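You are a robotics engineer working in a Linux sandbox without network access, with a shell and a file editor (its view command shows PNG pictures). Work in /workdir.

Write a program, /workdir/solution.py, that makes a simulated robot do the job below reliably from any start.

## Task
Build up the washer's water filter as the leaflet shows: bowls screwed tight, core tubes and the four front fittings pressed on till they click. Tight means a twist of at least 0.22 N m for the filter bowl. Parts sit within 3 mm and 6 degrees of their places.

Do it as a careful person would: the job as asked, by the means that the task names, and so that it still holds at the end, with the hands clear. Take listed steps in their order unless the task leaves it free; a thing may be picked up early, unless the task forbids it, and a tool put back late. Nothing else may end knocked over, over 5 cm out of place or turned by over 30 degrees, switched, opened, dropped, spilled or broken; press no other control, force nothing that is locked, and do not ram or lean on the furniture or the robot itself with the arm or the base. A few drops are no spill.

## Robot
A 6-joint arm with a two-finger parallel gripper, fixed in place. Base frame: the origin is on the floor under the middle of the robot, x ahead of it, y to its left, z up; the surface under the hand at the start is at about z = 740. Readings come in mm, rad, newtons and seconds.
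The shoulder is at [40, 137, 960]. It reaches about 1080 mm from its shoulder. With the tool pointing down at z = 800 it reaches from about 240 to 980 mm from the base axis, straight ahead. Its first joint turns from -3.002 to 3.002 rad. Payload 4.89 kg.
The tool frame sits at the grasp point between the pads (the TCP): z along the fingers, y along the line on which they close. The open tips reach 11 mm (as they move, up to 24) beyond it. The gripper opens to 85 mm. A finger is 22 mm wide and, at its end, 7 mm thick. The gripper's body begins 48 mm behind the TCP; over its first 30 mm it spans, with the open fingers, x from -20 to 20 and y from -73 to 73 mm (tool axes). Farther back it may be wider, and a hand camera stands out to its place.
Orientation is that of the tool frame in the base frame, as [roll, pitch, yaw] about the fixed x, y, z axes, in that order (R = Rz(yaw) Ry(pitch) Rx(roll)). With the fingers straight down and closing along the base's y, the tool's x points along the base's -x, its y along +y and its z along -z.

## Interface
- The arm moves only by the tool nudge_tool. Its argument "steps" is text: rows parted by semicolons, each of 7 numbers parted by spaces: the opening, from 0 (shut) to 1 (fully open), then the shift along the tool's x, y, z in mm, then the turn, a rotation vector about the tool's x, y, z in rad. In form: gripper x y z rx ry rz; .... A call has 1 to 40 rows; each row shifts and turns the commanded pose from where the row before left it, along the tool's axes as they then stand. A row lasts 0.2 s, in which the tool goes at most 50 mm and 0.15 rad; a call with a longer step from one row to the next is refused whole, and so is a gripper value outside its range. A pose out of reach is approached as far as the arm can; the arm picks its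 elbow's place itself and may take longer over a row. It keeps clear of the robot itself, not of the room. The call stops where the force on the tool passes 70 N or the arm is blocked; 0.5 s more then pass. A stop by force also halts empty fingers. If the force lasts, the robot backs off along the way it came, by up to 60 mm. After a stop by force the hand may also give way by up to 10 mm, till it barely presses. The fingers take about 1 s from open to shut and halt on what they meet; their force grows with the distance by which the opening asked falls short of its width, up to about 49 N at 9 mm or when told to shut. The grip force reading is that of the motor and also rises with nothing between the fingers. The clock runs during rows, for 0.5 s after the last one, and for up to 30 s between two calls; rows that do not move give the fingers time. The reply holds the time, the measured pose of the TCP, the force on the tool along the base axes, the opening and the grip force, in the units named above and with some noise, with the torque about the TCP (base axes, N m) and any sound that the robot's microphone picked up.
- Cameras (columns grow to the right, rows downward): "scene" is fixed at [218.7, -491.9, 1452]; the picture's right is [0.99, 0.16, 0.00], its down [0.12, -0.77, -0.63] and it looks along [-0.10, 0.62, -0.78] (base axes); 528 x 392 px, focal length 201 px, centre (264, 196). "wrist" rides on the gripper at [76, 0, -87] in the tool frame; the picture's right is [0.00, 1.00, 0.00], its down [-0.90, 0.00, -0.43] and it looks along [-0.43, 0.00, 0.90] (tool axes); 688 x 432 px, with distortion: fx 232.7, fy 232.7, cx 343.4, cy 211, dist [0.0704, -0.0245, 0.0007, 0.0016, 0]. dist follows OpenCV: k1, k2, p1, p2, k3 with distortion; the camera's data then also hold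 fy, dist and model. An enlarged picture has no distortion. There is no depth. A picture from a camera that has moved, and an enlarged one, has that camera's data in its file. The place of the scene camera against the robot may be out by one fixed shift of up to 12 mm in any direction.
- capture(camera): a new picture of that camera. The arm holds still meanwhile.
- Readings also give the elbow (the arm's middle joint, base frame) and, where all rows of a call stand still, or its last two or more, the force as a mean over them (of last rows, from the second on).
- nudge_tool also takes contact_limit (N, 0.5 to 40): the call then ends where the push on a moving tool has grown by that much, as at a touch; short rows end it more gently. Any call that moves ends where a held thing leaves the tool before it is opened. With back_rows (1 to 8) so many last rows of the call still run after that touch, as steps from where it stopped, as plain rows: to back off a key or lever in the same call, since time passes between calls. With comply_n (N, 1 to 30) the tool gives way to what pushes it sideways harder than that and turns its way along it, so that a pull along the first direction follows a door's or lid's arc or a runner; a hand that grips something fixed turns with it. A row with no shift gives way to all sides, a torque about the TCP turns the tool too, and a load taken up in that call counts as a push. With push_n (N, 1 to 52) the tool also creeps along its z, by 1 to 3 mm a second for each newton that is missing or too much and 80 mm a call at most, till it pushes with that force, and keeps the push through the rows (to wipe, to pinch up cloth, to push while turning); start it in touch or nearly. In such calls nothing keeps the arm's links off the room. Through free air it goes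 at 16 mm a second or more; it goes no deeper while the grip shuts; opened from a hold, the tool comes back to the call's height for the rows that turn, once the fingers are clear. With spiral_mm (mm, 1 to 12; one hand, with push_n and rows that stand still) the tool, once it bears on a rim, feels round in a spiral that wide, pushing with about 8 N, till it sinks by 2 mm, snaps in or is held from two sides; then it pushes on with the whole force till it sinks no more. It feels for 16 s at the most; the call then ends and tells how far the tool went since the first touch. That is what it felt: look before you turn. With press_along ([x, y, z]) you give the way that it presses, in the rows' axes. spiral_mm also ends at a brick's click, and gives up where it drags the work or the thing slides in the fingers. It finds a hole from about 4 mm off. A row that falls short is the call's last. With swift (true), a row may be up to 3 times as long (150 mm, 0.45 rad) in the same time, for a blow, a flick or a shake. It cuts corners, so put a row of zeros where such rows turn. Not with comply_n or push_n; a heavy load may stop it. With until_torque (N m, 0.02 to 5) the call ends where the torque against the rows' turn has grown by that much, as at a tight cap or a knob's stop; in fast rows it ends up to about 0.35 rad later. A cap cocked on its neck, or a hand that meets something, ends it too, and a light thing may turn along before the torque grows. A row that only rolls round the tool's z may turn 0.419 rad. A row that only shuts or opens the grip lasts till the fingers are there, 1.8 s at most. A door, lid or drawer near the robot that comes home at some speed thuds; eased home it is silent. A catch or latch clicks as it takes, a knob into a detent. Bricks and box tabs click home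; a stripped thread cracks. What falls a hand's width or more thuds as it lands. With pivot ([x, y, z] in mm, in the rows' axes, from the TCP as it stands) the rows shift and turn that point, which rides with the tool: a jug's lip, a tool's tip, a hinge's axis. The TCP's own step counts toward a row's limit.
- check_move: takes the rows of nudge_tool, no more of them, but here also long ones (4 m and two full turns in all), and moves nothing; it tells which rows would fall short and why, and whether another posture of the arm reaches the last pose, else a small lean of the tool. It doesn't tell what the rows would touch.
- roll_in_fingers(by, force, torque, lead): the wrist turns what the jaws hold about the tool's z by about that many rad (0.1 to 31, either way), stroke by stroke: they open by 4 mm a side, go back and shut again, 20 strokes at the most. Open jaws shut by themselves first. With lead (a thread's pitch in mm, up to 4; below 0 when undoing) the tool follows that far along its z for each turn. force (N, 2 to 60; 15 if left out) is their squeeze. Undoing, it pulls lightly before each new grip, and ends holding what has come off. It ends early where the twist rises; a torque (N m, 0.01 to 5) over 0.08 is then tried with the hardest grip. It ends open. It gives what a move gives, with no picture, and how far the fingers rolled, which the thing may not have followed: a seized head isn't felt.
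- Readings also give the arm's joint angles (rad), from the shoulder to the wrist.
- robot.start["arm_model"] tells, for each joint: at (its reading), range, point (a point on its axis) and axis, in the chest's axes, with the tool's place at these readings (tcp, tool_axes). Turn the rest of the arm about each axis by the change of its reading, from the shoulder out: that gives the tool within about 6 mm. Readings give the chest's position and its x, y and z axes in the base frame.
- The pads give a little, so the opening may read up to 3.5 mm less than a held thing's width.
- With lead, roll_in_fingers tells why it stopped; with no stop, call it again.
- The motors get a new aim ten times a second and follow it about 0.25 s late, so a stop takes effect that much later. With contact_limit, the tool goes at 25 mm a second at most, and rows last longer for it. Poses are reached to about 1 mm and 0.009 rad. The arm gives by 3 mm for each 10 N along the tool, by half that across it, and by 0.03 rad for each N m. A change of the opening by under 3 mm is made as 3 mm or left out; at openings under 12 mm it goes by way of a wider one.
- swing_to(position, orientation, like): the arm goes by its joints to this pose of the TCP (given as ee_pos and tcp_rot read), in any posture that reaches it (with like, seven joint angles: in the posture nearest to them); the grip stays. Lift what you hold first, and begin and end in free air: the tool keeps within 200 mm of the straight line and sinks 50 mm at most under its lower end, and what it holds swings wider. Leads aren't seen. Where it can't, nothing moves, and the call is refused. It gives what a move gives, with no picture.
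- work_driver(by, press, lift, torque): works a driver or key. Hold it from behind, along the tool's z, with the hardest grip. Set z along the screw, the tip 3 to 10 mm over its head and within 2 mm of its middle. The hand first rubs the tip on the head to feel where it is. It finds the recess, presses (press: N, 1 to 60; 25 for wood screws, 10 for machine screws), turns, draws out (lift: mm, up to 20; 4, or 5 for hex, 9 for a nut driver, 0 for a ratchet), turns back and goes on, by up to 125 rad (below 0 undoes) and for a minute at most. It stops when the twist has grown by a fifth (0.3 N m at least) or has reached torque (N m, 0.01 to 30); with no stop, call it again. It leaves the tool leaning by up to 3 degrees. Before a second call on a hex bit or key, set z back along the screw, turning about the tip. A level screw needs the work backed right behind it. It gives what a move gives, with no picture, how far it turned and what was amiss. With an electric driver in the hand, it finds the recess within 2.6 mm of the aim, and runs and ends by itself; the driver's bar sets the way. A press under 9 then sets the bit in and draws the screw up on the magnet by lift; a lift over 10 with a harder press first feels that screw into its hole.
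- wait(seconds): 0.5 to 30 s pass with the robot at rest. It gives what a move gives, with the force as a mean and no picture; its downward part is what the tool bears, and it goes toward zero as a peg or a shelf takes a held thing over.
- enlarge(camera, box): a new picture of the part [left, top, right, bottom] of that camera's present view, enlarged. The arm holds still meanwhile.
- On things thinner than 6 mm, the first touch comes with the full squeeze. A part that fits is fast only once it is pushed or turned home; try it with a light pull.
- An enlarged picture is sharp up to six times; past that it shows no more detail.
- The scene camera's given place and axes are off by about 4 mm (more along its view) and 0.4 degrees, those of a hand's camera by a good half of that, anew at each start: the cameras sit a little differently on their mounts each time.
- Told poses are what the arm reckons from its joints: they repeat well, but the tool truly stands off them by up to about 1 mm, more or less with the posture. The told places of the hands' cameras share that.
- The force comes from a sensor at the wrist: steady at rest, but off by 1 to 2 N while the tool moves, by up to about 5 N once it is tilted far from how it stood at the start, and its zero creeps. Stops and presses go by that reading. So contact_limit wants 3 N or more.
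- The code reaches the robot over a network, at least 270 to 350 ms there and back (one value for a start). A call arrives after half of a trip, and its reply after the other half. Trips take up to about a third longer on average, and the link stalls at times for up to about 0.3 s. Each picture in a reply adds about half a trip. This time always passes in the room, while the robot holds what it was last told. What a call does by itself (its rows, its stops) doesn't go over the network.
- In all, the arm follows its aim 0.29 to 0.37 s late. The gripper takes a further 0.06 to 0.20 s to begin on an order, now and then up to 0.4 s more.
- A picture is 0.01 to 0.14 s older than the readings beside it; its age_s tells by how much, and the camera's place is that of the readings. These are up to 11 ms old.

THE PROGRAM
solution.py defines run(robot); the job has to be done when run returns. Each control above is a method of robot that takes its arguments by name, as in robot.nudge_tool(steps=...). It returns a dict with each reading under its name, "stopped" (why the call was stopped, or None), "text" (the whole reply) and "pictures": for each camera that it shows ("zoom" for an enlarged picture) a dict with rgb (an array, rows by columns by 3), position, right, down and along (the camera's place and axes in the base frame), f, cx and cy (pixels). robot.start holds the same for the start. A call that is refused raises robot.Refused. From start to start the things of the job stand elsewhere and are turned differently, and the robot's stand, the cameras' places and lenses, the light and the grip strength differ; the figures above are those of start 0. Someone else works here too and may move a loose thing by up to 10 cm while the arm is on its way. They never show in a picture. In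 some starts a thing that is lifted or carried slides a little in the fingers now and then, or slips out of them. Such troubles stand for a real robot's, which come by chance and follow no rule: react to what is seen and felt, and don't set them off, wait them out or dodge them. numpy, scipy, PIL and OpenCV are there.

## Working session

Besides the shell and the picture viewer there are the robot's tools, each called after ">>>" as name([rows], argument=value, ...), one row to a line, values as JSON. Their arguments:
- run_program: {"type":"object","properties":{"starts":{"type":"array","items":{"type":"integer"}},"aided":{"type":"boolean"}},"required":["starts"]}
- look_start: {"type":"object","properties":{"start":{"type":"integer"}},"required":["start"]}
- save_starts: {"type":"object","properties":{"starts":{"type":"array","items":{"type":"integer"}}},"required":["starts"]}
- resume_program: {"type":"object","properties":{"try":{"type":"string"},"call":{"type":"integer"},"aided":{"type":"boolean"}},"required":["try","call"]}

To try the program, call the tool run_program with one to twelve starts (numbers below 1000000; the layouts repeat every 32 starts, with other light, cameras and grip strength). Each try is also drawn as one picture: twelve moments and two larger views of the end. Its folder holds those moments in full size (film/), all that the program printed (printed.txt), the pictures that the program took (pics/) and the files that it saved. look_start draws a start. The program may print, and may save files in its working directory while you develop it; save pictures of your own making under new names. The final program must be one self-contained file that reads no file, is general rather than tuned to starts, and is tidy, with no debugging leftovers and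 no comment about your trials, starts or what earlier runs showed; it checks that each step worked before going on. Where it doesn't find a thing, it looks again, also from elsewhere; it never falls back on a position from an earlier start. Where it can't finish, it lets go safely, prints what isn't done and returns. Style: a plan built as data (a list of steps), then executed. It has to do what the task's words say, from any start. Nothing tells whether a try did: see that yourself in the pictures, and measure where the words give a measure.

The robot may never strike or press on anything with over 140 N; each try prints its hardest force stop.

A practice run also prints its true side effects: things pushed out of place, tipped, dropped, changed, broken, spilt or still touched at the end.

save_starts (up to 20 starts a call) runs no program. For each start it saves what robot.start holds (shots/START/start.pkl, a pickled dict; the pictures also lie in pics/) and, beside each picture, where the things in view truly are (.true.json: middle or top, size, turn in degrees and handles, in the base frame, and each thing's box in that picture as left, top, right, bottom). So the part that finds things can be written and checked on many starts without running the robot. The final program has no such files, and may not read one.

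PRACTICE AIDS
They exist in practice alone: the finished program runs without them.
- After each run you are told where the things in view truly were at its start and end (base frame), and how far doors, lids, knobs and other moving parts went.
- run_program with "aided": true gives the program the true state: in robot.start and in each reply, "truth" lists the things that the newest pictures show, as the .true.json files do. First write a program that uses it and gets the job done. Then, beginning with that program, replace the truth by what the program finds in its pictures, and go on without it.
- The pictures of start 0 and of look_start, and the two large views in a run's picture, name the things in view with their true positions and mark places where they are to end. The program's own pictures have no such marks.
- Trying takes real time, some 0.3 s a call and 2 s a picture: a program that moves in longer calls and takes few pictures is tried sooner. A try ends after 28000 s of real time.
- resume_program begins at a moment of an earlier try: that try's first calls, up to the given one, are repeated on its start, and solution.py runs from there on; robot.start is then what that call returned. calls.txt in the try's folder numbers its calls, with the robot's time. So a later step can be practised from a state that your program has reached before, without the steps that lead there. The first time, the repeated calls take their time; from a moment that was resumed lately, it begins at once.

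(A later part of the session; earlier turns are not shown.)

```bash
cd /workdir; cat src/a_geometry.py src/b_vision.py
```

```text
"""Builds up the washer's water filter, part by part, as its leaflet shows.

Lengths are in mm, angles in rad and forces in N; places are in the base frame.
"""
import re
from dataclasses import dataclass, field
from functools import cached_property
from itertools import product

import cv2
import numpy as np
from scipy.ndimage import gaussian_filter, maximum_filter
from scipy.spatial import ConvexHull
from scipy.spatial.transform import Rotation

UP = np.array([0.0, 0.0, 1.0])
TABLE, TRAY, RAIL, PLATE = 740.0, 745.0, 753.0, 770.0


# ------------------------------------------------------------------ the things

@dataclass(frozen=True)
class Kind:
    """A sort of part: a body of revolution, measured up from its foot."""
    name: str
    body: tuple             # stacked cylinders: (from, to, radius)
    marks: tuple            # further circles on its upper face: (height, radius)
    patch: tuple            # where its colour shows from above: (height, radius)
    colour: str
    grip: tuple             # the stretch that the pads cover: (from, to)
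    width: float            # what lies between the pads there
    beside: float = 0.0     # how far off its axis it is taken
    play: float = 0.15      # how far off centre it may sit, in the fingers or on its place
    reversible: bool = False

    @property
    def height(self):
        return max(self.body[-1][1], *(height for height, _ in self.marks))

    @property
    def radius(self):
        return max(radius for _, _, radius in self.body)

    @property
    def coloured(self):
        """The cylinder of the body that bears the colour."""
        return next(cylinder for cylinder in self.body if self.patch[0] <= cylinder[1])


def cartridge(name, colour):
    return Kind(name, ((0, 69.5, 17),), ((67.8, 8), (70, 9.8)), (69.5, 14), colour, (40, 70), 34,
                reversible=True)


def hose_tail(name, colour):
    return Kind(name, ((0, 17.5, 11.5), (19, 41, 6.7)), ((44.3, 5.6), (44.3, 3.9)), (5, 8),
                colour, (3.5, 17.5), 23)


RING = Kind('seal ring', ((1, 3, 28),), ((2, 21.8),), (3, 25.2), 'red', (-1, 4), 8.5,
            beside=24, play=1, reversible=True)
TUBE = Kind('core tube', ((0, 77, 7.5),), ((79, 5.5),), (77, 3), 'pale', (43, 77), 15)
SEDIMENT = cartridge('sediment cartridge', 'white')
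CARBON = cartridge('carbon cartridge', 'black')
RESIN = cartridge('resin cartridge', 'orange')
CAP = Kind('cartridge cap', ((0, 12, 16.5),), ((13.7, 15.6),), (12, 10), 'green', (2, 12), 33)
BOWL = Kind('filter bowl', ((0, 19, 28), (19, 91.5, 25.5)), ((94.5, 24), (97, 21.9)), (9, 25),
            'blue', (68, 92), 50.6)
GAUGE = Kind('pressure gauge', ((0, 18, 9.5), (18, 30.5, 20.4)), ((32, 19.5), (32, 1.5)),
             (30.5, 14), 'pale', (16, 31), 41)
WHEEL = Kind('shut-off wheel', ((0, 17, 9.5), (17, 27, 18.2)), ((29, 6),), (27, 12), 'yellow',
             (14, 28), 37)
INLET = hose_tail('inlet hose tail', 'azure')
OUTLET = hose_tail('outlet hose tail', 'red')

# The head, in its own frame: x runs from the white ring to the orange one.
PLATE_HALF, PLATE_EDGE = np.array([134.6, 67.1]), 768.3
NECKS = [(-85.0, 28.0), (0.0, 28.0), (85.0, 28.0)]
NECK_TOP, NECK_RADIUS = 786.0, 22.0
PAINT_RADII = (30.4, 35.0)
PINS = [(-100.0, -43.0), (-33.8, -43.0), (33.8, -43.0), (100.0, -43.0)]
PIN_TOP, NUT_TOP, NUT_FLAT = 785.0, 773.5, 9.5

# The leaflet leans back on a stand.
LEAFLET_HALF, LEAFLET_TOP, LEAFLET_SLOPE = 200.0, 1010.0, 0.7


def unit(vector):
    return vector / np.linalg.norm(vector, axis=-1, keepdims=True)


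def turn(vector):
    return Rotation.from_rotvec(vector).as_matrix()


def swing(start, end):
    """The rotation vector of the shortest turn from one direction to another."""
    axis = np.cross(start, end) + (1e-9, 0, 0)
    return unit(axis) * np.arctan2(np.linalg.norm(axis), start @ end)


def heading(angle):
    return np.array([np.cos(angle), np.sin(angle), 0.0])


def circle(count):
    angles = np.arange(count) * 2 * np.pi / count
    return np.stack([np.cos(angles), np.sin(angles), 0 * angles], axis=1)


def on_pose(pose, points):
    """Base-frame places of points given along a level pose's x and y and in true heights."""
    return np.asarray(points, float) @ turn(pose[2] * UP).T + [*pose[:2], 0]


def seen_from(pose, points):
    return (points - [*pose[:2], 0]) @ turn(pose[2] * UP)


@dataclass(eq=False)
class Part:
    kind: Kind
    foot: np.ndarray
    axes: np.ndarray = field(default_factory=lambda: np.eye(3))

    @property
    def cylinders(self):
        return [(self.foot, self.axes, *cylinder) for cylinder in self.kind.body]

    @property
    def lean(self):
        return np.arccos(np.clip(self.axes[2, 2], -1, 1))

    @property
    def middle(self):
        return self.foot + self.kind.height / 2 * self.axes[:, 2]

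    @property
    def bottom(self):
        """The height of its lowest point."""
        return self.foot[2] + min(height * self.axes[2, 2] - radius * np.sin(self.lean)
                                  for *ends, radius in self.kind.body for height in ends)

    def surroundings(self, margin):
        rim = (self.kind.radius + margin) * circle(8)
        local = np.concatenate([rim - margin * UP, rim + self.kind.height * UP])
        return self.foot + local @ self.axes.T

    def covers(self, points):
        """Which of the points lie in it, or just off its ends."""
        local = (points - self.middle) @ self.axes
        return ((np.linalg.norm(local[..., :2], axis=-1) < self.kind.radius + 4)
                & (abs(local[..., 2]) < self.kind.height / 2 + 15))

    def reversed(self):
        """The part turned end for end, its coloured cylinder staying where it is."""
        low, high, _ = self.kind.coloured
        return Part(self.kind, self.foot + (low + high) * self.axes[:, 2], self.axes * [1, -1, -1])

    def moved(self, place, axes):
        return Part(self.kind, place + axes @ self.foot, axes @ self.axes)

    def relative_to(self, place, axes):
        return self.moved(-place @ axes, axes.T)

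    def overlaps(self, other):
        apart = np.linalg.norm(self.foot[:2] - other.foot[:2])
        return apart < 0.7 * (self.kind.radius + other.kind.radius)


def hidden_by_cylinders(eye, points, cylinders, slack=0.4):
    """Which of the points have one of the cylinders between them and the eye."""
    hidden = np.zeros(len(points), bool)
    for foot, axes, low, high, radius in cylinders:
        start, ray = (points - foot) @ axes, (eye - points) @ axes
        rise = np.where(abs(ray[:, 2]) < 1e-6, 1e-6, ray[:, 2])
        first, last = np.sort([(low + slack - start[:, 2]) / rise,
                               (high - slack - start[:, 2]) / rise], axis=0).clip(0, 1)
        nearest = -(start[:, :2] * ray[:, :2]).sum(1) / ((ray[:, :2] ** 2).sum(1) + 1e-9)
        passing = start[:, :2] + nearest.clip(first, last)[:, None] * ray[:, :2]
        hidden |= (last > first) & (np.linalg.norm(passing, axis=1) < radius - slack)
    return hidden


# -------------------------------------------------------------------- the hand

SHOULDER = np.array([60.0, 0.0, 960.0])
ARM_LENGTH, ARM_OFFSET, WRIST_LINK, HAND_LENGTH = 805.0, 133.5, 100.0, 242.0
WRIST_RADIUS = 62.0
ROLL_LIMIT = 2.92
LEAST_TILT, MOST_TILT = -1.06, 0.76     # beyond these, hand or camera meet the table
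FULL_OPENING = 85.0
GAP = 10.0              # how much wider than a part the fingers are as they pass it


def fingertip(opening):
    """How far the fingertips reach beyond the TCP."""
    return 0.94 * np.sqrt(57.15 ** 2 - (opening / 2 - 5) ** 2) - 29.5


def hand_boxes(opening):
    """Boxes (low corner, high corner; tool frame) round fingers, body and camera."""
    tip, gap = fingertip(opening), opening / 2
    finger = [((-11, gap, tip - 14), (11, gap + 8, tip)),
              ((-13, gap, tip - 38), (13, gap + 15, tip - 14)),
              ((-20, max(gap - 12, 0), -48), (20, gap + 33, tip - 38))]
    other = [((x0, -y1, z0), (x1, -y0, z1)) for (x0, y0, z0), (x1, y1, z1) in finger]
    body = [((-20, -73, -78), (20, 73, -48)), ((-45, -65, -260), (45, 65, -78)),
            ((45, -60, -115), (100, 60, -68))]
    return np.array(finger + other + body, float)


def tool_axes(yaw, tilt=0.0):
    """Fingers down, the camera on the side opposite to yaw, the tips swung towards yaw."""
    return turn(yaw * UP) @ np.diag([-1.0, 1.0, -1.0]) @ turn([0, -tilt, 0])


def wrist_links(tcp, along):
    """For a hand that points along a direction: the first joint's angle and the wrist's bends."""
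    wrist = tcp - HAND_LENGTH * along
    ahead = (wrist - SHOULDER)[:2]
    first = np.arctan2(ahead[1], ahead[0]) - np.arcsin(min(ARM_OFFSET / np.hypot(*ahead), 1))
    sideways = heading(first + np.pi / 2)
    bend = wrist - WRIST_LINK * unit(np.cross(along, sideways))
    return first, np.array([wrist, bend, bend - ARM_OFFSET * sideways])


def arm_posture(tcp, tool):
    """For a pose of the hand: the last joint's angle and the reach to spare."""
    wrist, bend, forearm = wrist_links(tcp, tool[:, 2])[1]
    link = (bend - wrist) @ tool
    return np.arctan2(-link[1], link[0]), ARM_LENGTH - np.linalg.norm(forearm - SHOULDER)


def rolled_axes(tcp, along, roll):
    """The axes of a hand that points along a direction with the last joint at this angle."""
    wrist, bend, _ = wrist_links(tcp, along)[1]
    across = turn(roll * along) @ unit(bend - wrist)
    return np.stack([across, np.cross(along, across), along], axis=1)


def glide(start, end, step):
    """Poses on the straight way from one (place, axes) to another, the last joint unwinding."""
    ends = [np.array([*place, *axes[:, 2], arm_posture(place, axes)[0]])
            for place, axes in (start, end)]
    count = max(int(np.ceil(np.linalg.norm(end[0] - start[0]) / step)), 1)
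    while True:
        poses = [(row[:3], rolled_axes(row[:3], unit(row[3:6]), row[6]))
                 for row in np.linspace(*ends, count + 1)]
        turns = Rotation.from_matrix([axes for _, axes in poses])
        largest = (turns[:-1].inv() * turns[1:]).magnitude().max()
        if largest < 0.14:
            return poses[1:-1] + [end]
        count = int(count * largest / 0.135) + 1


def within_reach(tcp, tool, rise=0.0):
    """Whether the arm reaches a pose, and can rise from it by so much."""
    postures = [arm_posture(tcp + height * UP, tool) for height in {0.0, rise}]
    return np.hypot(*tcp[:2]) > 330 and all(spare > 0 and abs(roll) < ROLL_LIMIT
                                            for roll, spare in postures)


def bearing(place):
    """The yaw at which the last joint stands in the middle of its range over this place."""
    return wrist_links(np.array([*place[:2], TABLE]), -UP)[0]


# ---------------------------------------------------------------------- seeing

WHITE = 220.0


class Camera:
    """The wrist camera: its place on the hand, as told and as corrected, and its white."""

    def __init__(self, start):
        picture = start['pictures']['wrist']
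        self.f, self.centre = picture['f'], np.array([picture['cx'], picture['cy']])
        self.size = np.array(picture['rgb'].shape[1::-1])
        self.offset = (np.array(picture['position']) - start['ee_pos']) @ self.told(picture)
        self.mount = measured_axes(start).T @ self.told(picture)
        self.correction = np.zeros(6)
        self.gain = np.ones(3, np.float32)

    @staticmethod
    def told(picture):
        return np.array([picture['right'], picture['down'], picture['along']]).T

    def box(self, tcp, tool, points):
        """The part of the camera's view that holds these points."""
        local = (points - tcp) @ tool @ self.mount - self.offset
        pixels = self.centre + self.f * local[:, :2] / local[:, 2:].clip(20)
        low, high = pixels.min(0).clip(0, self.size), pixels.max(0).clip(0, self.size)
        size = self.size * np.clip(((high - low) / self.size).max(), 0.2, 1)
        corner = ((low + high - size) / 2).clip(0, self.size - size)
        return [int(round(edge)) for edge in (*corner, *(corner + size))]


def measured_axes(reading):
    return Rotation.from_euler('xyz', reading['tcp_rot']).as_matrix()


class View:
    """An enlarged wrist picture with the pose and the opening of the hand that took it."""

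    def __init__(self, camera, picture, reading):
        self.camera = camera
        self.image = cv2.GaussianBlur(picture['rgb'].astype(np.float32), (0, 0), 1.0)
        self.size = np.array(self.image.shape[1::-1])
        self.f, self.centre = picture['f'], np.array([picture['cx'], picture['cy']]) - 0.5
        self.told = camera.told(picture)
        self.tcp, self.tool = np.array(reading['ee_pos']), self.told @ camera.mount.T
        self.opening = reading['opening']

    def pose(self, correction=None):
        correction = self.camera.correction if correction is None else correction
        return (self.tcp + self.told @ (self.camera.offset + correction[:3]),
                self.told @ turn(correction[3:]))

    @property
    def eye(self):
        return self.pose()[0]

    def project(self, points, correction=None):
        eye, axes = self.pose(correction)
        local = (points - eye) @ axes
        return self.centre + self.f * local[..., :2] / local[..., 2:].clip(1)

    def scale(self, points):
        """Pixels per mm at these points."""
        eye, axes = self.pose()
        return self.f / ((points - eye) @ axes[:, 2]).clip(1)

    def sample(self, pixels):
        grid = pixels.reshape(len(pixels), -1, 2).astype(np.float32)
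        colours = cv2.remap(self.image, grid, None, cv2.INTER_LINEAR,
                            borderMode=cv2.BORDER_REPLICATE)
        return colours.reshape(*pixels.shape[:-1], 3) * self.camera.gain

    def sees(self, points, cylinders=()):
        """Which of the points lie in the picture with neither hand nor cylinder before them."""
        pixels = self.project(points)
        seen = ((pixels > 2) & (pixels < self.size - 3)).all(1)
        start, ray = (self.eye - self.tcp) @ self.tool, (points[seen] - self.eye) @ self.tool
        ray[abs(ray) < 1e-6] = 1e-6
        hidden = hidden_by_cylinders(self.eye, points[seen], cylinders)
        for low, high in hand_boxes(self.opening)[:7]:
            first, last = (low - start) / ray, (high - start) / ray
            hidden |= np.minimum(first, last).max(1) < np.maximum(first, last).min(1).clip(None, 1)
        seen[seen] = ~hidden
        return seen

    def from_above(self, grid, height):
        """The picture laid onto a level grid of places, and where it shows that grid."""
        points = np.dstack([grid, np.full(grid.shape[:2], height)])
        coarse = points[::4, ::4]
        seen = self.sees(coarse.reshape(-1, 3)).reshape(coarse.shape[:2])
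        seen = seen.repeat(4, 0).repeat(4, 1)[:len(points), :points.shape[1]]
        return self.sample(self.project(points)), seen


def level_grid(centre, half, step):
    offsets = np.arange(-half, half + step / 2, step)
    return np.dstack(np.meshgrid(centre[0] + offsets, centre[1] + offsets))


def blueness(colours):
    return colours[..., 2] - colours[..., 0]


def match_edges(view, points, tangents, window, signed):
    """Looks up to window mm across each model edge for the picture's edge.

    Gives the pixels found, the normals there, how far off each lay in mm, and a weight.
    A signed edge has blue on its left, seen from above."""
    pixels, scale = view.project(points), view.scale(points)
    along = unit(view.project(points + 0.1 * tangents) - pixels + 1e-9)
    normals = np.stack([along[:, 1], -along[:, 0]], axis=1)
    reach = max(window * np.median(scale), 1.5)
    steps = np.arange(-np.ceil(2 * reach) - 3, np.ceil(2 * reach) + 4) / 2
    profile = view.sample(pixels[:, None] + steps[None, :, None] * normals[:, None])
    change, steps = profile[:, 4:] - profile[:, :-4], steps[2:-2]
    strength = blueness(change) if signed else np.linalg.norm(change, axis=2)
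    before, middle, after = strength[:, :-2], strength[:, 1:-1], strength[:, 2:]
    merit = middle * (middle >= before) * (middle > after) / (1 + (steps[1:-1] / reach) ** 2)
    best = np.arange(len(points)), merit.argmax(1)
    bend = np.minimum(before[best] - 2 * middle[best] + after[best], -1e-6)
    shift = steps[1:-1][best[1]] + (0.25 * (before[best] - after[best]) / bend).clip(-0.5, 0.5)
    weight = merit[best].clip(0) ** 2 / (merit[best] ** 2 + 6.0 ** 2)
    return pixels + shift[:, None] * normals, normals, shift / scale, weight


def align(views, model, guess, spread, windows):
    """Fits a model's parameters so that its edges lie on the pictures' edges.

    spread says how far each parameter may be off. Gives the parameters and, for each
    view, the share of the visible edges that the picture bears out."""
    guess, spread = np.array(guess, float), np.array(spread, float)
    values = guess.copy()
    for window in windows:
        matches = []
        for view in views:
            local, tangents = model.edges(values, view)
            if len(local) >= 8:
                points = model.place(values, local)
                tangents = model.place(values, local + tangents) - points
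                found, normals, _, weight = match_edges(view, points, tangents, window,
                                                        model.signed)
                matches.append((view, local, found, normals / view.scale(points)[:, None], weight))
        if not matches:
            break

        def misfit(trial):
            return np.concatenate([((model.project(trial, view, local) - found) * normals).sum(1)
                                   for view, local, found, normals, _ in matches])

        weights = np.concatenate([match[-1] for match in matches])
        errors = misfit(values)
        slopes = np.stack([(misfit(values + 1e-3 * step) - errors) / 1e-3
                           for step in np.diag(spread)], axis=1)
        move = np.zeros(len(values))
        for tolerance in np.array([1, 0.5, 0.3, 0.2, 0.2]) * window:
            trust = weights / (1 + ((errors + slopes @ move) / tolerance) ** 2) / window ** 2
            move = -np.linalg.solve(slopes.T @ (trust[:, None] * slopes) + np.eye(len(move)),
                                    slopes.T @ (trust * errors) + (values - guess) / spread)
        values = values + move * spread
        model.adopt(values)
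    return values, np.array([support(view, model, values) for view in views])


def support(view, model, values):
    """The share of a model's visible edges that the picture shows; nan if few are in view."""
    local, tangents = model.edges(values, view)
    if len(local) < 20:
        return np.nan
    points = model.place(values, local)
    tangents = model.place(values, local + tangents) - points
    _, _, off, weight = match_edges(view, points, tangents, 1.5, model.signed)
    return np.mean(weight / (1 + (off / np.maximum(0.6, 1 / view.scale(points))) ** 4))


class Model:
    """Edges in a frame of their own, which the parameters place in the room."""
    signed = False

    def __init__(self, others=()):
        self.others = list(others)

    def project(self, values, view, local):
        return view.project(self.place(values, local))

    def adopt(self, values):
        pass


class HeadModel(Model):
    """The head's painted rings and the far edges of plate and nuts; parameters x, y, yaw."""
    signed = True

    def place(self, values, local):
        return on_pose(values, local)

    def edges(self, values, view):
        spokes = circle(72)
        lines = [((x, y, PLATE) + radius * spokes, way * np.cross(UP, spokes))
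                 for x, y in NECKS for radius, way in zip(PAINT_RADII, (1, -1))]
        eye = seen_from(values, view.eye)
        for outward in circle(4):
            along = np.cross(UP, outward)
            distance, length = abs(outward[:2]) @ PLATE_HALF, abs(along[:2]) @ PLATE_HALF
            if eye @ outward < distance - 10:
                steps = np.arange(5 - length, length - 4, 5)[:, None]
                lines.append((distance * outward + PLATE_EDGE * UP + steps * along,
                              np.tile(along, (len(steps), 1))))
        for pin in PINS:
            for outward in circle(6):
                side, along = (*pin, NUT_TOP) + NUT_FLAT * outward, np.cross(outward, UP)
                if (eye - side) @ outward < 0:
                    steps = np.arange(-3, 4, 2)[:, None]
                    lines.append((side + steps * along, np.tile(along, (len(steps), 1))))
        local, tangents = (np.concatenate(column) for column in zip(*lines))
        hiding = [(*cylinder[:4], cylinder[4] + 2)
                  for cylinder in head_cylinders(values) + self.others]
        seen = view.sees(on_pose(values, local), hiding)
        return local[seen], tangents[seen]


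class MountModel(HeadModel):
    """The head's pose, followed by the six corrections of the camera's mount."""

    def __init__(self, camera):
        super().__init__()
        self.camera = camera

    def project(self, values, view, local):
        return view.project(self.place(values, local), values[3:])

    def adopt(self, values):
        self.camera.correction = values[3:]


def head_cylinders(pose):
    necks = [(on_pose(pose, (x, y, 0)), np.eye(3), PLATE, NECK_TOP, NECK_RADIUS) for x, y in NECKS]
    return necks + [(on_pose(pose, (x, y, 0)), np.eye(3), PLATE, PIN_TOP, 6) for x, y in PINS]


def match_shape(image, grid, shape, half, yaws):
    """Where and how turned a shape fits a level picture best; gives that pose and a score.

    shape tells, for places in its own frame, which should be bright and which dark."""
    near = level_grid((0, 0), half, grid[0, 1, 0] - grid[0, 0, 0])
    best = (None, -1.0)
    for yaw in yaws:
        bright, dark = shape(near @ turn(yaw * UP)[:2, :2])
        scores = cv2.filter2D(image.astype(np.float32), -1, bright / bright.sum() - dark / dark.sum(),
                              borderType=cv2.BORDER_CONSTANT)
        cell = np.unravel_index(scores.argmax(), scores.shape)
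        if scores[cell] > best[1]:
            best = (np.array([*grid[cell], yaw]), scores[cell])
    return best


def spot_head(view):
    """Searches a view for the blue plate with its three rings; gives its pose and a score."""
    def shape(local):
        outside = (abs(local) - PLATE_HALF).max(2)
        off_neck = np.min([np.linalg.norm(local - neck, axis=2) for neck in NECKS], axis=0)
        return ((outside < 0) & (off_neck > PAINT_RADII[1]),
                ((outside > 0) & (outside < 15)) | (abs(off_neck - 27) < 8))

    grid = level_grid(view.eye + 150 * view.pose()[1][:, 2], 540, 3)
    colours, seen = view.from_above(grid, PLATE)
    blue = (blueness(colours) / (colours.sum(2) + 30) * 25 - 2).clip(-1, 1) * seen
    return match_shape(blue / 2, grid, shape, 168, np.radians(np.arange(0, 360, 4)))


class PartModel(Model):
    """A part's rims and outline; parameters: its shift along and lean about a frame's axes."""

    def __init__(self, part, others=(), frame=np.eye(3), pivot=0.0):
        super().__init__(others)
        self.part, self.frame, self.pivot = part, frame, pivot

    def placed(self, values):
        axes = turn(self.frame[:, :2] @ values[3:5]) @ self.part.axes
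        sway = self.pivot * (self.part.axes[:, 2] - axes[:, 2])
        return Part(self.part.kind, self.part.foot + self.frame @ values[:3] + sway, axes)

    def place(self, values, local):
        part = self.placed(values)
        return part.foot + local @ part.axes.T

    def edges(self, values, view):
        part = self.placed(values)
        eye = (view.eye - part.foot) @ part.axes
        lines = []
        for low, high, radius in part.kind.body:
            lines += [rim_line(low, radius), rim_line(high, radius)]
            heights = np.arange(low + 1.5, high - 1, 2.5)[:, None]
            apart = np.arccos(min(radius / np.hypot(*eye[:2]), 1))
            if np.hypot(*eye[:2]) > 0.15 * eye[2] + radius:
                lines += [(radius * heading(angle) + heights * UP, 0 * heights + UP)
                          for angle in np.arctan2(eye[1], eye[0]) + np.array([apart, -apart])]
        local, tangents = (np.concatenate(column) for column in zip(*lines))
        facing = ~hidden_by_cylinders(view.eye, self.place(values, local), part.cylinders)
        lines = [(local[facing], tangents[facing])]
        lines += [rim_line(*mark) for mark in part.kind.marks if eye[2] > part.kind.height]
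        local, tangents = (np.concatenate(column) for column in zip(*lines))
        seen = view.sees(self.place(values, local), self.others)
        return local[seen], tangents[seen]


def rim_line(height, radius):
    spokes = circle(int(2.5 * radius) + 8)
    return height * UP + radius * spokes, np.cross(UP, spokes)
```

```bash
cd /workdir; cat src/c_finding.py src/d_arm.py
```

```text
# --------------------------------------------------------------- finding parts

HUES = {'red': (3, 12, 0.3, 0.5), 'orange': (36, 9, 0.28, 0.44), 'yellow': (57, 8, 0.25, 0.4),
        'green': (140, 25, 0.06, 0.15), 'blue': (215, 20, 0.15, 0.35),
        'azure': (205, 10, 0.38, 0.58), 'wood': (36, 14, 0.06, 0.12)}
WHITES = {'pale': (0.4, 0.6), 'white': (0.68, 0.88)}
GRID_STEP = 2.5
LEAST_MERIT = 0.08
RIGID = (1e-4, 1e-4)
CLOSE_WINDOWS = (4, 3, 2, 1.5, 1, 0.7)


def ramp(values, none, full):
    return ((values - none) / (full - none)).clip(0, 1)


def likeness(colours, name):
    """How well white-balanced pixels answer to a colour's name, from 0 to 1."""
    colours = (colours / WHITE).astype(np.float32)
    hue, saturation, value = cv2.split(cv2.cvtColor(colours, cv2.COLOR_RGB2HSV))
    if name in WHITES:
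        return (ramp(-blueness(colours) / (value + 0.01), 0.09, 0.02) * ramp(saturation, 0.2, 0.12)
                * ramp(value, *WHITES[name]))
    if name == 'black':
        return ramp(value, 0.85, 0.65) * ramp(saturation, 0.35, 0.2)
    middle, width, pale, full = HUES[name]
    off = abs((hue - middle + 180) % 360 - 180)
    return ramp(off, width + 5, width) * ramp(saturation, pale, full)


def colour_match(views, part, others=()):
    """How much of what the views show of a part's coloured face has its colour."""
    height, radius = part.kind.patch
    points = part.foot + (height * UP + radius * circle(24)) @ part.axes.T
    pixels = np.concatenate([view.sample(view.project(points))[view.sees(points, others)]
                             for view in views])
    return likeness(pixels[None], part.kind.colour).mean() if len(pixels) else 0.0


def levels(kind):
    """The heights at which a loose part may stand."""
    return (TABLE, TRAY, PLATE) + ((RAIL,) if kind is RING else ())


def stood(part):
    """The part exactly upright, on the nearest level."""
    level = min(levels(part.kind), key=lambda level: abs(level - part.foot[2]))
    return Part(part.kind, np.array([*part.foot[:2], level]))


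def agreement(views, colour, grid, height):
    """For each place of a level grid, the share of the views that show this colour there."""
    total, count = 0, 0.5
    for view in views:
        colours, seen = view.from_above(grid, height)
        total, count = total + likeness(colours, colour) * seen, count + seen
    return total / count * (count > 2)


def clutter(views, grid):
    """How sharply the colours change about each place, in the views that are nearest to it."""
    total, count = 0, 0.05
    for view in views:
        colours, seen = view.from_above(grid, TRAY + 10)
        steps = cv2.morphologyEx(np.log(colours + 20), cv2.MORPH_GRADIENT, np.ones((3, 3)))
        distance = np.hypot(np.linalg.norm(grid - view.eye[:2], axis=2), view.eye[2] - TRAY)
        weight = seen * (300 / distance) ** 6
        total, count = total + weight * steps.max(2).clip(0, 0.5), count + weight
    return total / count


def best_first(pairs):
    return sorted(pairs, key=lambda pair: -pair[0])


def peaks(scores, least):
    """The cells at which the scores peak above a least value, the highest first."""
    cells = np.argwhere((scores == maximum_filter(scores, 11)) & (scores > least))
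    return sorted(map(tuple, cells), key=lambda cell: -scores[cell])


def coloured_spots(views, kind, grid, scene):
    """Gives (score, standing part) wherever the views agree on a face like this kind's."""
    height, radius = kind.patch
    distance = np.linalg.norm(level_grid((0, 0), 40, GRID_STEP), axis=2)
    inside, outside = abs(distance - radius) < 2.5, abs(distance - kind.coloured[2] - 6) < 3
    template = inside / inside.sum() - outside / outside.sum()
    spots, known = [], scene.parts()
    for level in levels(kind):
        scores = cv2.filter2D(agreement(views, kind.colour, grid, level + height), -1, template)
        for peak in peaks(scores, 0.15):
            part = Part(kind, np.array([*grid[peak], level]))
            if (scene.over_plate(part.foot) == (level == PLATE)
                    and scene.on_table(part.foot) and not any(map(part.overlaps, known))):
                spots.append((scores[peak], part))
    return best_first(spots)


def coloured_lumps(views, kind, grid, scene):
    """The middles of the lumps of this kind's colour that nothing known explains, best first."""
    low, high, radius = kind.coloured
    size = max(radius, 0.8 * np.hypot((high - low) / 2, radius))
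    heights = np.arange(TABLE + 3, PLATE + 60, 6)
    shares = np.array([agreement(views, kind.colour, grid, height) for height in heights]) ** 4
    level, *cells = np.nonzero(shares > 0.01)
    points = np.column_stack([grid[tuple(cells)], heights[level]])
    known = scene.explains(points) | scene.over_plate(points) & (kind is BOWL)
    weights = shares[shares > 0.01] * ~known
    flat = np.zeros(grid.shape[:2])
    np.maximum.at(flat, tuple(cells), weights)
    blur = 0.75 * size / GRID_STEP
    scores = gaussian_filter(flat, blur) - gaussian_filter(flat, 2 * blur)
    lumps = [weights * (np.linalg.norm(points[:, :2] - grid[peak], axis=1) < 1.4 * size)
             for peak in peaks(scores, 0.005)]
    return [lump @ points / lump.sum() for lump in lumps if lump.any()]


def busy_places(views, grid, scene):
    """The places where something lies that nothing known explains, the plainest case first."""
    points = np.dstack([grid, np.full(grid.shape[:2], TRAY + 10)])
    known = scene.explains(points) | scene.over_plate(points)
    scores = gaussian_filter(clutter(views, grid) * ~maximum_filter(known, 5), 4)
    return [points[peak] for peak in peaks(scores, 0.25)]


def fit_part(views, part, others, spread, windows, **frame):
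    """Refines a part's pose; gives the part and how well the views bear it out."""
    model = PartModel(part, others, **frame)
    values, shares = align(views, model, np.zeros(5), spread, windows)
    shares = shares[~np.isnan(shares)]
    return model.placed(values), (shares.mean() if len(shares) else np.nan)


def nearest_views(views, part, hiding):
    """Up to five of the views that show the part's place, the nearest first."""
    ends = np.array([part.foot + UP, part.middle, 2 * part.middle - part.foot])
    return sorted((view for view in views if view.sees(ends, hiding).any()),
                  key=lambda view: np.linalg.norm(view.eye - part.foot))[:5]


def find_standing(views, wanted, grid, scene):
    """The likeliest standing parts in the views, as many of each kind as are wanted."""
    hiding, candidates, found = scene.cylinders(), [], []
    for kind in dict.fromkeys(wanted):
        spots = coloured_spots(views, kind, grid, scene)
        for contrast, spot in spots[:16 + 4 * wanted.count(kind)]:
            near = nearest_views(views, spot, hiding)
            if len(near) >= 2:
                part, share = fit_part(near, spot, hiding, (5, 5, 2, *RIGID), (5, 3, 2, 1.5, 1))
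                merit = share ** 2 * np.sqrt(contrast * colour_match(near, part, hiding))
                candidates.append((merit * len(near) / (len(near) + 1), part))
    for _, part in best_first(pair for pair in candidates if pair[0] > LEAST_MERIT):
        missing = wanted.count(part.kind) - sum(other.kind is part.kind for other in found)
        if missing and not any(map(part.overlaps, found)):
            found.append(stood(part))
    return found


def fit_freely(views, guesses, scene, spread, windows):
    """Refines guesses of a part's pose, lean and all; gives (merit, part), the best first."""
    fits, cylinders = [], scene.cylinders()
    for guess in guesses:
        hiding = [cylinder for cylinder in cylinders
                  if np.linalg.norm(cylinder[0] - guess.foot) < 150]
        part, share = fit_part(views, guess, hiding, spread, windows, frame=guess.axes,
                               pivot=np.mean(guess.kind.coloured[:2]))
        if share > 0 and scene.has_room_for(part):
            fits.append((share ** 2 * np.sqrt(colour_match(views, part, hiding)), part))
    return best_first(fits)


def find_strays(views, kind, grid, scene, count):
    """Looks at so many places for a part however it rests; gives (merit, part), the best first."""
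    ways = [turn(swing(UP, rise * UP + np.sqrt(1 - rise ** 2) * heading(2.4 * index)))
            for index, rise in enumerate(np.linspace(1, -1, 60))]
    rise = np.mean(kind.coloured[:2])
    middles = coloured_lumps(views, kind, grid, scene)[:count]
    middles += [place for place in busy_places(views, grid, scene)[:count]
                if all(np.linalg.norm(place - middle) > 12 for middle in middles)]
    groups = [[Part(kind, middle - 5 * UP - rise * axes[:, 2], axes) for axes in ways]
              for middle in middles]
    groups += [[spot] for _, spot in coloured_spots(views, kind, grid, scene)[:2 * count]]
    found = []
    for guesses in groups:
        near = nearest_views(views, guesses[0], scene.cylinders())
        if len(near) >= 2:
            rough = fit_freely(near[:4], guesses, scene, (5, 5, 5, 0.2, 0.2), (10, 7, 5, 3))
            guesses = [variant for _, part in rough[:6] for variant in variants(part)]
            found += fit_freely(near, guesses, scene, (3, 3, 3, 0.1, 0.1), (5, *CLOSE_WINDOWS))[:1]
    return best_first(found)


def variants(part):
    """Poses that a rough fit may have missed: slid along the part's axis, or end for end."""
    low, high, _ = part.kind.coloured
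    slide = max((high - low) / 5, 4) * part.axes[:, 2]
    return [part, part.reversed(), *(part.moved(way * slide, np.eye(3)) for way in (-1, 1))]


def hollowness(views, part):
    """How much darker than its rim the middle of a part's foot looks, summed over the views."""
    total = 0.0
    for view in views:
        middle, rim = (view.sample(view.project(
            part.foot + share * part.kind.radius * circle(16) @ part.axes.T)).mean()
            for share in (0.25, 0.85))
        facing = unit(part.foot - view.eye) @ part.axes[:, 2]
        total += max(facing - 0.15, 0) * (0.85 - middle / rim)
    return total


def shine(views, part):
    """How much the brightness varies over a part's thinnest cylinder, summed over the views."""
    low, high, radius = min(part.kind.body, key=lambda cylinder: cylinder[2])
    points = part.foot + ((low + high) / 2 * UP + radius * circle(24)) @ part.axes.T
    return sum(np.log(view.sample(view.project(points)).mean(1) + 20).std() for view in views)


def right_way_round(views, part):
    """Settles which end is a part's foot, where its outline hardly tells."""
    ways = [part, part.reversed()]
    if part.kind.reversible:
        return min(ways, key=lambda way: way.lean)
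    if part.kind in (TUBE, CAP):
        return max(ways, key=lambda way: hollowness(views, way))
    if part.kind in (INLET, OUTLET) and abs(part.axes[2, 2]) < 0.5:
        return max(ways, key=lambda way: shine(views, way))
    return part


def spot_leaflet(views, grid):
    """The pose of the leaflet's lower edge, y running in under it; None if it is not seen."""
    def shape(local):
        within = abs(local[..., 0]) < LEAFLET_HALF
        return within & (abs(local[..., 1] - 10) < 10), within & (abs(local[..., 1] + 10) < 10)

    grid = grid[::2, ::2]
    paper = agreement(views, 'pale', grid, TABLE) - agreement(views, 'wood', grid, TABLE)
    facing = np.arctan2(*grid.mean((0, 1))[::-1]) + np.radians(np.arange(-135, -45, 2))
    pose, score = match_shape(paper, grid, shape, LEAFLET_HALF + 10, facing)
    return pose if score > 0.45 else None


def table_top(views, grid):
    """The lines that bound the table, and its places with plain wood a hand's width around."""
    plain = (agreement(views, 'wood', grid, TABLE) > 0.6) & (clutter(views, grid) < 0.2)
    room = cv2.distanceTransform(np.pad(plain, 1).astype(np.uint8), cv2.DIST_L2, 3)[1:-1, 1:-1]
    return ConvexHull(grid[room * GRID_STEP > 20]).equations, grid[room * GRID_STEP > 55]


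def rail_under(view, ring):
    """Points on the rail that a ring lies on: it runs the way of the edges inside the ring."""
    grid = level_grid(ring.foot, 18, 0.5)
    down_y, along_x = np.gradient(view.from_above(grid, ring.foot[2])[0].mean(2))
    inside = np.linalg.norm(grid - ring.foot[:2], axis=2) < 16
    across = np.angle(((along_x + 1j * down_y)[inside] ** 2).sum()) / 2
    return ring.foot + np.mgrid[-3:4:6, -36:37:4, :1].reshape(3, -1).T @ turn(across * UP).T


# ---------------------------------------------------------------------- moving

class Trouble(Exception):
    """Something did not go as it should."""


class Arm:
    """Moves the hand to poses in the base frame and keeps track of the commanded one."""

    def __init__(self, robot):
        self.robot, self.reading = robot, robot.start
        self.camera = Camera(robot.start)
        self.opening = min(robot.start['opening'], FULL_OPENING)
        self.aim, self.axes = self.tcp, self.tool
        self.held = None    # the part in the fingers, in the tool's frame
        self.span = 0.0     # how wide they stood as they shut on it
        self.heard = ''

    @property
    def tcp(self):
        return np.array(self.reading['ee_pos'], float)

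    @property
    def tool(self):
        return measured_axes(self.reading)

    @property
    def force(self):
        return np.array(self.reading['ft_force'], float)

    def in_hand(self):
        return self.held.moved(self.tcp, self.tool)

    def call(self, control, **arguments):
        try:
            return getattr(self.robot, control)(**arguments)
        except self.robot.Refused as refusal:
            raise Trouble(f'{control} was refused: {refusal}') from refusal

    def nudge(self, poses, opening=None, **options):
        """One call with a row for each pose; tells whether it ran to its end."""
        self.opening = self.opening if opening is None else min(opening, FULL_OPENING)
        chain = [(self.aim, self.axes), *poses]
        rows = [(self.opening / FULL_OPENING, *((end - start) @ before),
                 *Rotation.from_matrix(before.T @ after).as_rotvec())
                for (start, before), (end, after) in zip(chain, poses)]
        steps = '; '.join(' '.join(f'{value:.5f}' for value in row) for row in rows)
        self.reading = self.call('nudge_tool', steps=steps, **options)
        self.aim, self.axes = poses[-1]
        text = self.reading['text']
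        stopped = self.reading['stopped'] or 'out of reach' in text
        row = re.search(r'stopped in row (\d+)', text)
        if row and "row's line" in text:
            (start, _), (end, self.axes) = chain[int(row[1]) - 1:int(row[1]) + 1]
            along = unit(end - start + 1e-9)
            self.aim = start + along * ((self.tcp - start) @ along)
        elif stopped or np.linalg.norm(self.aim - self.tcp) > 25:
            self.aim, self.axes, stopped = self.tcp, self.tool, True
        self.listen()
        return not stopped

    def listen(self):
        self.heard += ' '.join(re.findall(r'heard: (.*)', self.reading['text']))
        if self.held and (self.reading['opening'] < self.span - 5
                          or 'left the tool' in self.reading['text']):
            lost, self.held = self.held, None
            raise Trouble(f'the {lost.kind.name} slipped from the fingers')

    def move(self, *waypoints, step=40.0, opening=None, **options):
        """Goes straight from one (place, axes) to the next; tells whether nothing stopped it."""
        poses = [pose for start, end in zip([(self.aim, self.axes), *waypoints], waypoints)
                 for pose in glide(start, end, step)]
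        return all(self.nudge(poses[row:row + 40], opening, **options)
                   for row in range(0, len(poses), 40))

    def shift(self, offset, **options):
        return self.move((self.aim + offset, self.axes), **options)

    def go(self, *waypoints, opening=None):
        """Moves through free air and comes to rest, taking up any drift of the commanded pose."""
        place, axes = goal = waypoints[-1]
        if not self.move(*waypoints, goal, goal, opening=opening):
            raise Trouble(f"the arm was stopped: {self.reading['stopped'] or 'out of reach'}")
        twist = Rotation.from_matrix(axes @ self.tool.T).magnitude()
        if np.linalg.norm(place - self.tcp) > 1.8 or twist > 0.012:
            self.aim, self.axes = self.tcp, self.tool
            self.move(goal, goal, goal)
        if np.linalg.norm(place - self.tcp) > 5:
            raise Trouble('the arm did not get where it was sent')

    def grip(self, opening):
        self.nudge([(self.aim, self.axes)], opening)

    def clasp(self, part, width):
        """Shuts the fingers on this width of a part; opens them again if they find another."""
        before = self.opening
        self.grip(0)
        self.span = self.reading['opening']
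        if abs(self.span - width) > 3.5:
            self.grip(before)
            return False
        self.held = part.relative_to(self.tcp, self.tool)
        if part.kind.reversible and self.held.axes[2, 2] > 0:
            self.held = self.held.reversed()
        self.held.foot[1] -= self.held.middle[1] + part.kind.beside
        if part.kind.beside:
            self.held.foot[0] -= self.held.middle[0]
        return True

    def let_go(self):
        """Eases off until the hand bears on nothing, and opens it."""
        if np.linalg.norm(self.aim - self.tcp) > 1.5:
            self.move((self.tcp + 0.1 * (self.aim - self.tcp), self.axes), step=4)
        self.held = None
        self.grip(self.span + 8.5)

    def rest(self, rows=2, **options):
        return self.nudge([(self.aim, self.axes)] * rows, **options)

    def roll(self, **options):
        self.reading = self.call('roll_in_fingers', **options)
        self.aim, self.axes = self.tcp, self.tool
        self.opening = min(self.reading['opening'], FULL_OPENING)
        self.listen()

    def look(self, points=None):
        """An enlarged picture of these points, or else of the view ahead of the fingers."""
        box = ([int(edge) for edge in np.tile(self.camera.size, 2) * (0.11, 0, 0.89, 0.78)]
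               if points is None else self.camera.box(self.tcp, self.tool, points))
        reply = self.call('enlarge', camera='wrist', box=box)
        return View(self.camera, reply['pictures']['zoom'], self.reading)
```

```bash
cd /workdir; cat src/e_scene.py
```

```text
# ----------------------------------------------------------- what stands where

@dataclass(frozen=True)
class Step:
    """One part to go onto the head."""
    kind: Kind
    spot: tuple             # its place, along the head's x and y
    entry: float            # the height of its foot as it meets what it goes onto
    home: float             # the height of its foot in the end
    fastening: str          # 'lay', 'slip', 'click' or 'screw'

    def __str__(self):
        return f'{self.kind.name} at {self.spot[0]:+.0f} mm along the head'


class Scene:
    """What is known of the head, the parts on it and the things that stand about."""

    def __init__(self):
        self.head = None
        self.leaflet = None
        self.mounted = []   # the steps whose parts are on the head
        self.loose = []     # the parts that stand or lie about
        self.fixtures = []  # points on rails, and on whatever else the fingertips met
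        self.rim = None     # the lines that bound the table
        self.bare = None    # places on it where nothing is

    def in_place(self, step, height=None):
        return Part(step.kind, on_pose(self.head, (*step.spot, height or step.home)))

    def parts(self, besides=None):
        return [part for part in self.loose if part is not besides] + [
            self.in_place(step) for step in self.mounted if step is not besides]

    def loose_of(self, kind):
        return [part for part in self.loose if part.kind is kind]

    def cylinders(self, besides=None):
        return head_cylinders(self.head) + [
            cylinder for part in self.parts(besides) for cylinder in part.cylinders]

    def over_plate(self, points):
        return (abs(seen_from(self.head, points)[..., :2]) < PLATE_HALF).all(-1)

    def on_table(self, points):
        """Which of the points lie over the table, and not behind the leaflet."""
        within = (points[..., :2] @ self.rim[:, :2].T + self.rim[:, 2] < 10).all(-1)
        if self.leaflet is None:
            return within
        along, behind, _ = np.moveaxis(seen_from(self.leaflet, points), -1, 0)
        return within & ((behind < 0) | (abs(along) > LEAFLET_HALF + behind))

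    def explains(self, points):
        """Which of the points lie in a known part, or where no part can be."""
        return np.any([~self.on_table(points), *(part.covers(points) for part in self.parts())], 0)

    def has_room_for(self, part):
        """Whether a further part could rest like this: not sunk, afloat or within another."""
        return (self.on_table(part.middle) and part.bottom > TABLE - 5
                and (part.bottom < RAIL + 8 or self.over_plate(part.middle))
                and not any(other.covers(part.middle) for other in self.parts()
                            if RING not in (other.kind, part.kind) or other.kind is part.kind))

    def work(self, besides=None):
        """Points on the head, the parts and their fixtures."""
        plate = np.mgrid[-1:1:28j, -1:1:15j, 1:2].reshape(3, -1).T * [*PLATE_HALF, PLATE - 3.5]
        points = [on_pose(self.head, plate), *self.fixtures]
        for foot, axes, low, high, radius in self.cylinders(besides):
            points += [foot + (height * UP + radius * circle(20)) @ axes.T
                       for height in (*np.arange(high + 3, low, -9), low)]
            points.append(foot + (high * UP + radius / 2 * circle(8)) @ axes.T)
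        return np.concatenate(points)

    def obstacles(self, besides=None):
        """Points on everything that the hand has to keep off."""
        if self.leaflet is None:
            return self.work(besides)
        along, height = np.mgrid[-LEAFLET_HALF:LEAFLET_HALF:41j, TABLE:LEAFLET_TOP:34j]
        sheet = np.dstack([along, LEAFLET_SLOPE * (height - TABLE), height]).reshape(-1, 3)
        return np.concatenate([self.work(besides), on_pose(self.leaflet, sheet)])

    def tallest(self, start, end, within=230):
        """The height of the tallest work near the way from start to end."""
        if self.head is None:
            return TABLE + 200
        points, way = self.work(), (end - start)[:2]
        offsets = points[:, :2] - start[:2]
        along = (offsets @ way / (way @ way + 1e-9)).clip(0, 1)
        near = np.linalg.norm(offsets - along[:, None] * way, axis=1) < within
        return points[near, 2].max(initial=PLATE)

    def free_places(self, near):
        """Bare places on the table that are easily reached and have room, the nearest first."""
        places = self.bare[abs(np.linalg.norm(self.bare - SHOULDER[:2], axis=1) - 640) < 160]
        for part in self.loose:
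            places = places[np.linalg.norm(places - part.middle[:2], axis=1) > 110]
        return places[np.linalg.norm(places - near[:2], axis=1).argsort()]


# ------------------------------------------------------------ planning the hand

def clearance(points, tcp, tool, opening):
    """How far hand and wrist stay from these points, and all but the fingers from the table.

    More than 15 mm counts as 15."""
    local = (points[np.linalg.norm(points - tcp, axis=1) < 200] - tcp) @ tool
    boxes, bends = hand_boxes(opening), wrist_links(tcp, tool[:, 2])[1]
    outside = np.maximum(boxes[:, :1] - local, local - boxes[:, 1:]).clip(0)
    return min(np.linalg.norm(outside, axis=2).min(initial=15),
               lowest(boxes[6:], tcp, tool) - TRAY, bends[:, 2].min() - WRIST_RADIUS - TRAY,
               np.linalg.norm(points - bends[:, None], axis=2).min(initial=999) - WRIST_RADIUS)


def lowest(boxes, tcp, tool):
    """The height of the lowest corner of these boxes of the hand."""
    return tcp[2] + (boxes * tool[2]).min(1).sum(1).min()


def grasp_point(part, tool, slide=0.0):
    """Where the TCP goes to take a part with the hand turned like this.

    slide shifts the grip towards the part's foot."""
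    low, high = part.kind.grip
    half, axis = (high - low) / 2, part.axes[:, 2]
    cosine, sine = -axis @ tool[:, 2], axis @ tool[:, 0]
    dip = max(half * abs(cosine) + 11 * abs(sine) - half, 0) * (1 if cosine > -0.5 else -1)
    tcp = (part.foot + (low + half + dip - slide) * axis + part.kind.beside * tool[:, 1]
           - (fingertip(part.kind.width) - half) * tool[:, 2])
    if part.lean > 0.5 and abs(sine) > 0.4:
        overshoot = half * abs(sine) + 11 * abs(cosine)
        tcp -= max(overshoot - min(part.kind.width / 2 - 1, 8), 0) * unit(tool[:, 2] + cosine * axis)
    return tcp


def resting_tilt(tilt):
    """For a grip at this tilt to a part's axis: the quarter turns that the part is off upright
    when it is put down as near to upright as the table allows, and the hand's tilt then."""
    return next((abs(quarters), tilt + quarters * np.pi / 2) for quarters in (0, 1, -1, 2, -2)
                if LEAST_TILT < tilt + quarters * np.pi / 2 < MOST_TILT)


def headroom(part):
    """How far the hand rises from a grip until its fingertips are well over the part."""
    kind = part.kind
    return 10 + (kind.height - kind.grip[0] if part.lean < 0.2
                 else np.hypot(kind.height * part.axes[2, 2], 2 * kind.radius))


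def approach(tool):
    """The way out of a grip: the steepest that keeps a part between the fingers."""
    return unit(UP - tool[2, 1] * tool[:, 1])


@dataclass(frozen=True)
class Grip:
    """A way to take a part."""
    tcp: np.ndarray
    tool: np.ndarray
    width: float            # what lies between the pads
    opening: float          # how wide they are before they shut
    bother: float           # how much handling it leaves to do

    @cached_property
    def cost(self):
        lean = np.arccos(np.clip(-self.tool[2, 2], -1, 1))
        return self.bother + 12 * lean + 2 * abs(arm_posture(self.tcp, self.tool)[0])


def grips_on(part):
    """The grips in which a part can be mounted, or else stood up in a turn or two."""
    kind = part.kind
    tilts = [0.15 * count for count in range(-17, 16) if abs(count) != 1] + [np.pi]
    for way in (part, part.reversed()) if kind.reversible else (part,):
        frame = turn(np.arctan2(*way.axes[1::-1, 2]) * UP) @ turn([0, way.lean, 0])
        slides = (0, 15, 30) if kind.height > 60 and way.lean > 0.5 else (0,)
        for tilt, spin in product(tilts, np.radians(np.arange(0, 360, 6))):
            tool = frame @ tool_axes(spin, tilt)
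            if -tool[2, 2] > np.cos(LEAST_TILT) and abs(tool[2, 1]) < 0.5:
                bother = (20 + 20 * resting_tilt(tilt)[0] + 8 * min(abs(tilt), 1.5)
                          + 30 * abs(tool[2, 1]) if tilt else 0)
                for slide in slides:
                    yield Grip(grasp_point(way, tool, slide), tool, kind.width, kind.width + GAP,
                               bother + slide / 10)


def pinches_on(part):
    """Grips that only serve to shift a lying part: across its widest cylinder, or end to end."""
    kind, axis = part.kind, part.axes[:, 2]
    low, high, radius = max(kind.body, key=lambda cylinder: cylinder[2])
    holds = [(height, 0, 2 * radius, 0) for height in np.arange(low - 4, high + 5, 6)]
    holds += [(kind.height / 2, aside, kind.height, np.pi / 2) for aside in (-6, -3, 0, 3, 6)]
    for hold, back, tilt in product(holds, (0, np.pi), (-0.6, -0.3, 0, 0.3, 0.6)):
        height, aside, width, spin = hold
        if abs(axis[2]) < 0.6 and width < FULL_OPENING - GAP and kind is not RING:
            yaw, point = np.arctan2(axis[1], axis[0]) + spin + back, part.foot + height * axis
            depth = (min(point[2] - part.bottom - 2, 8) - 11 * abs(np.sin(tilt))) / np.cos(tilt)
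            tool = tool_axes(yaw, tilt)
            tcp = point + aside * heading(yaw) + (depth - fingertip(width)) * tool[:, 2]
            yield Grip(tcp, tool, width, width + 7,
                       abs(height - kind.height / 2) / 4 + abs(aside) + 4 * spin)


def choose_grip(part, ways, scene):
    """The best of the grips that the arm reaches and that are clear of everything; or None."""
    points, best, least = scene.obstacles(besides=part), None, np.inf
    for grip in sorted(ways(part), key=lambda grip: grip.cost):
        if grip.cost - 15 > least:
            break
        tips = lowest(hand_boxes(grip.opening)[:6], grip.tcp, grip.tool)
        if tips > max(part.bottom - 3, TABLE - 2) and within_reach(grip.tcp, grip.tool, rise=60):
            room = clearance(points, grip.tcp, grip.tool, grip.opening)
            cost = grip.cost + 30 * (room < 2) - room
            if room > 0 and cost < least:
                best, least = grip, cost
    return best


def choose_part(kind, scene):
    """The part to take next and the ways to grip it: one of this kind, or what is in its way."""
    parts = sorted(scene.loose_of(kind),
                   key=lambda part: (part.lean == 0, np.linalg.norm(part.foot - SHOULDER)))
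    nearest = sorted(scene.loose, key=lambda other: np.linalg.norm(other.middle - parts[0].middle))
    for ways, part in (*product((grips_on, pinches_on), parts),
                       *product((grips_on, pinches_on), nearest[1:3])):
        if choose_grip(part, ways, scene):
            return part, ways
    raise Trouble(f'no way to take the {kind.name}')


def choose_rest(held, tilt, scene, near):
    """A pose of the hand, at this tilt, that puts a held part on a free place of the table."""
    points, turns = scene.obstacles(), sorted(np.radians(np.arange(-150, 151, 30)), key=abs)
    for place, amiss in product(scene.free_places(near)[::25], turns):
        tool = tool_axes(bearing(place) + amiss, tilt)
        part = held.moved(np.zeros(3), tool)
        tcp = np.array([*(place - part.middle[:2]), TABLE - part.bottom])
        if (within_reach(tcp, tool, rise=120)
                and clearance(points, tcp + 15 * UP, tool, FULL_OPENING) > 14):
            return tcp, tool
    raise Trouble('no free place on the table')


def way_up(place, axes, height):
    """Waypoints from a pose up to a height: straight up, then inwards where the reach ends."""
    waypoints, top = [], place
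    while top[2] < height and within_reach(top + 5 * UP, axes):
        top = top + 5 * UP
    if top[2] > place[2]:
        waypoints.append((top, axes))
    if top[2] < height:
        top, inwards = np.array([*top[:2], height]), unit((SHOULDER - top) * [1, 1, 0])
        while arm_posture(top, axes)[1] < 0:
            top = top + 5 * inwards
        waypoints.append((top, axes))
    return waypoints
```

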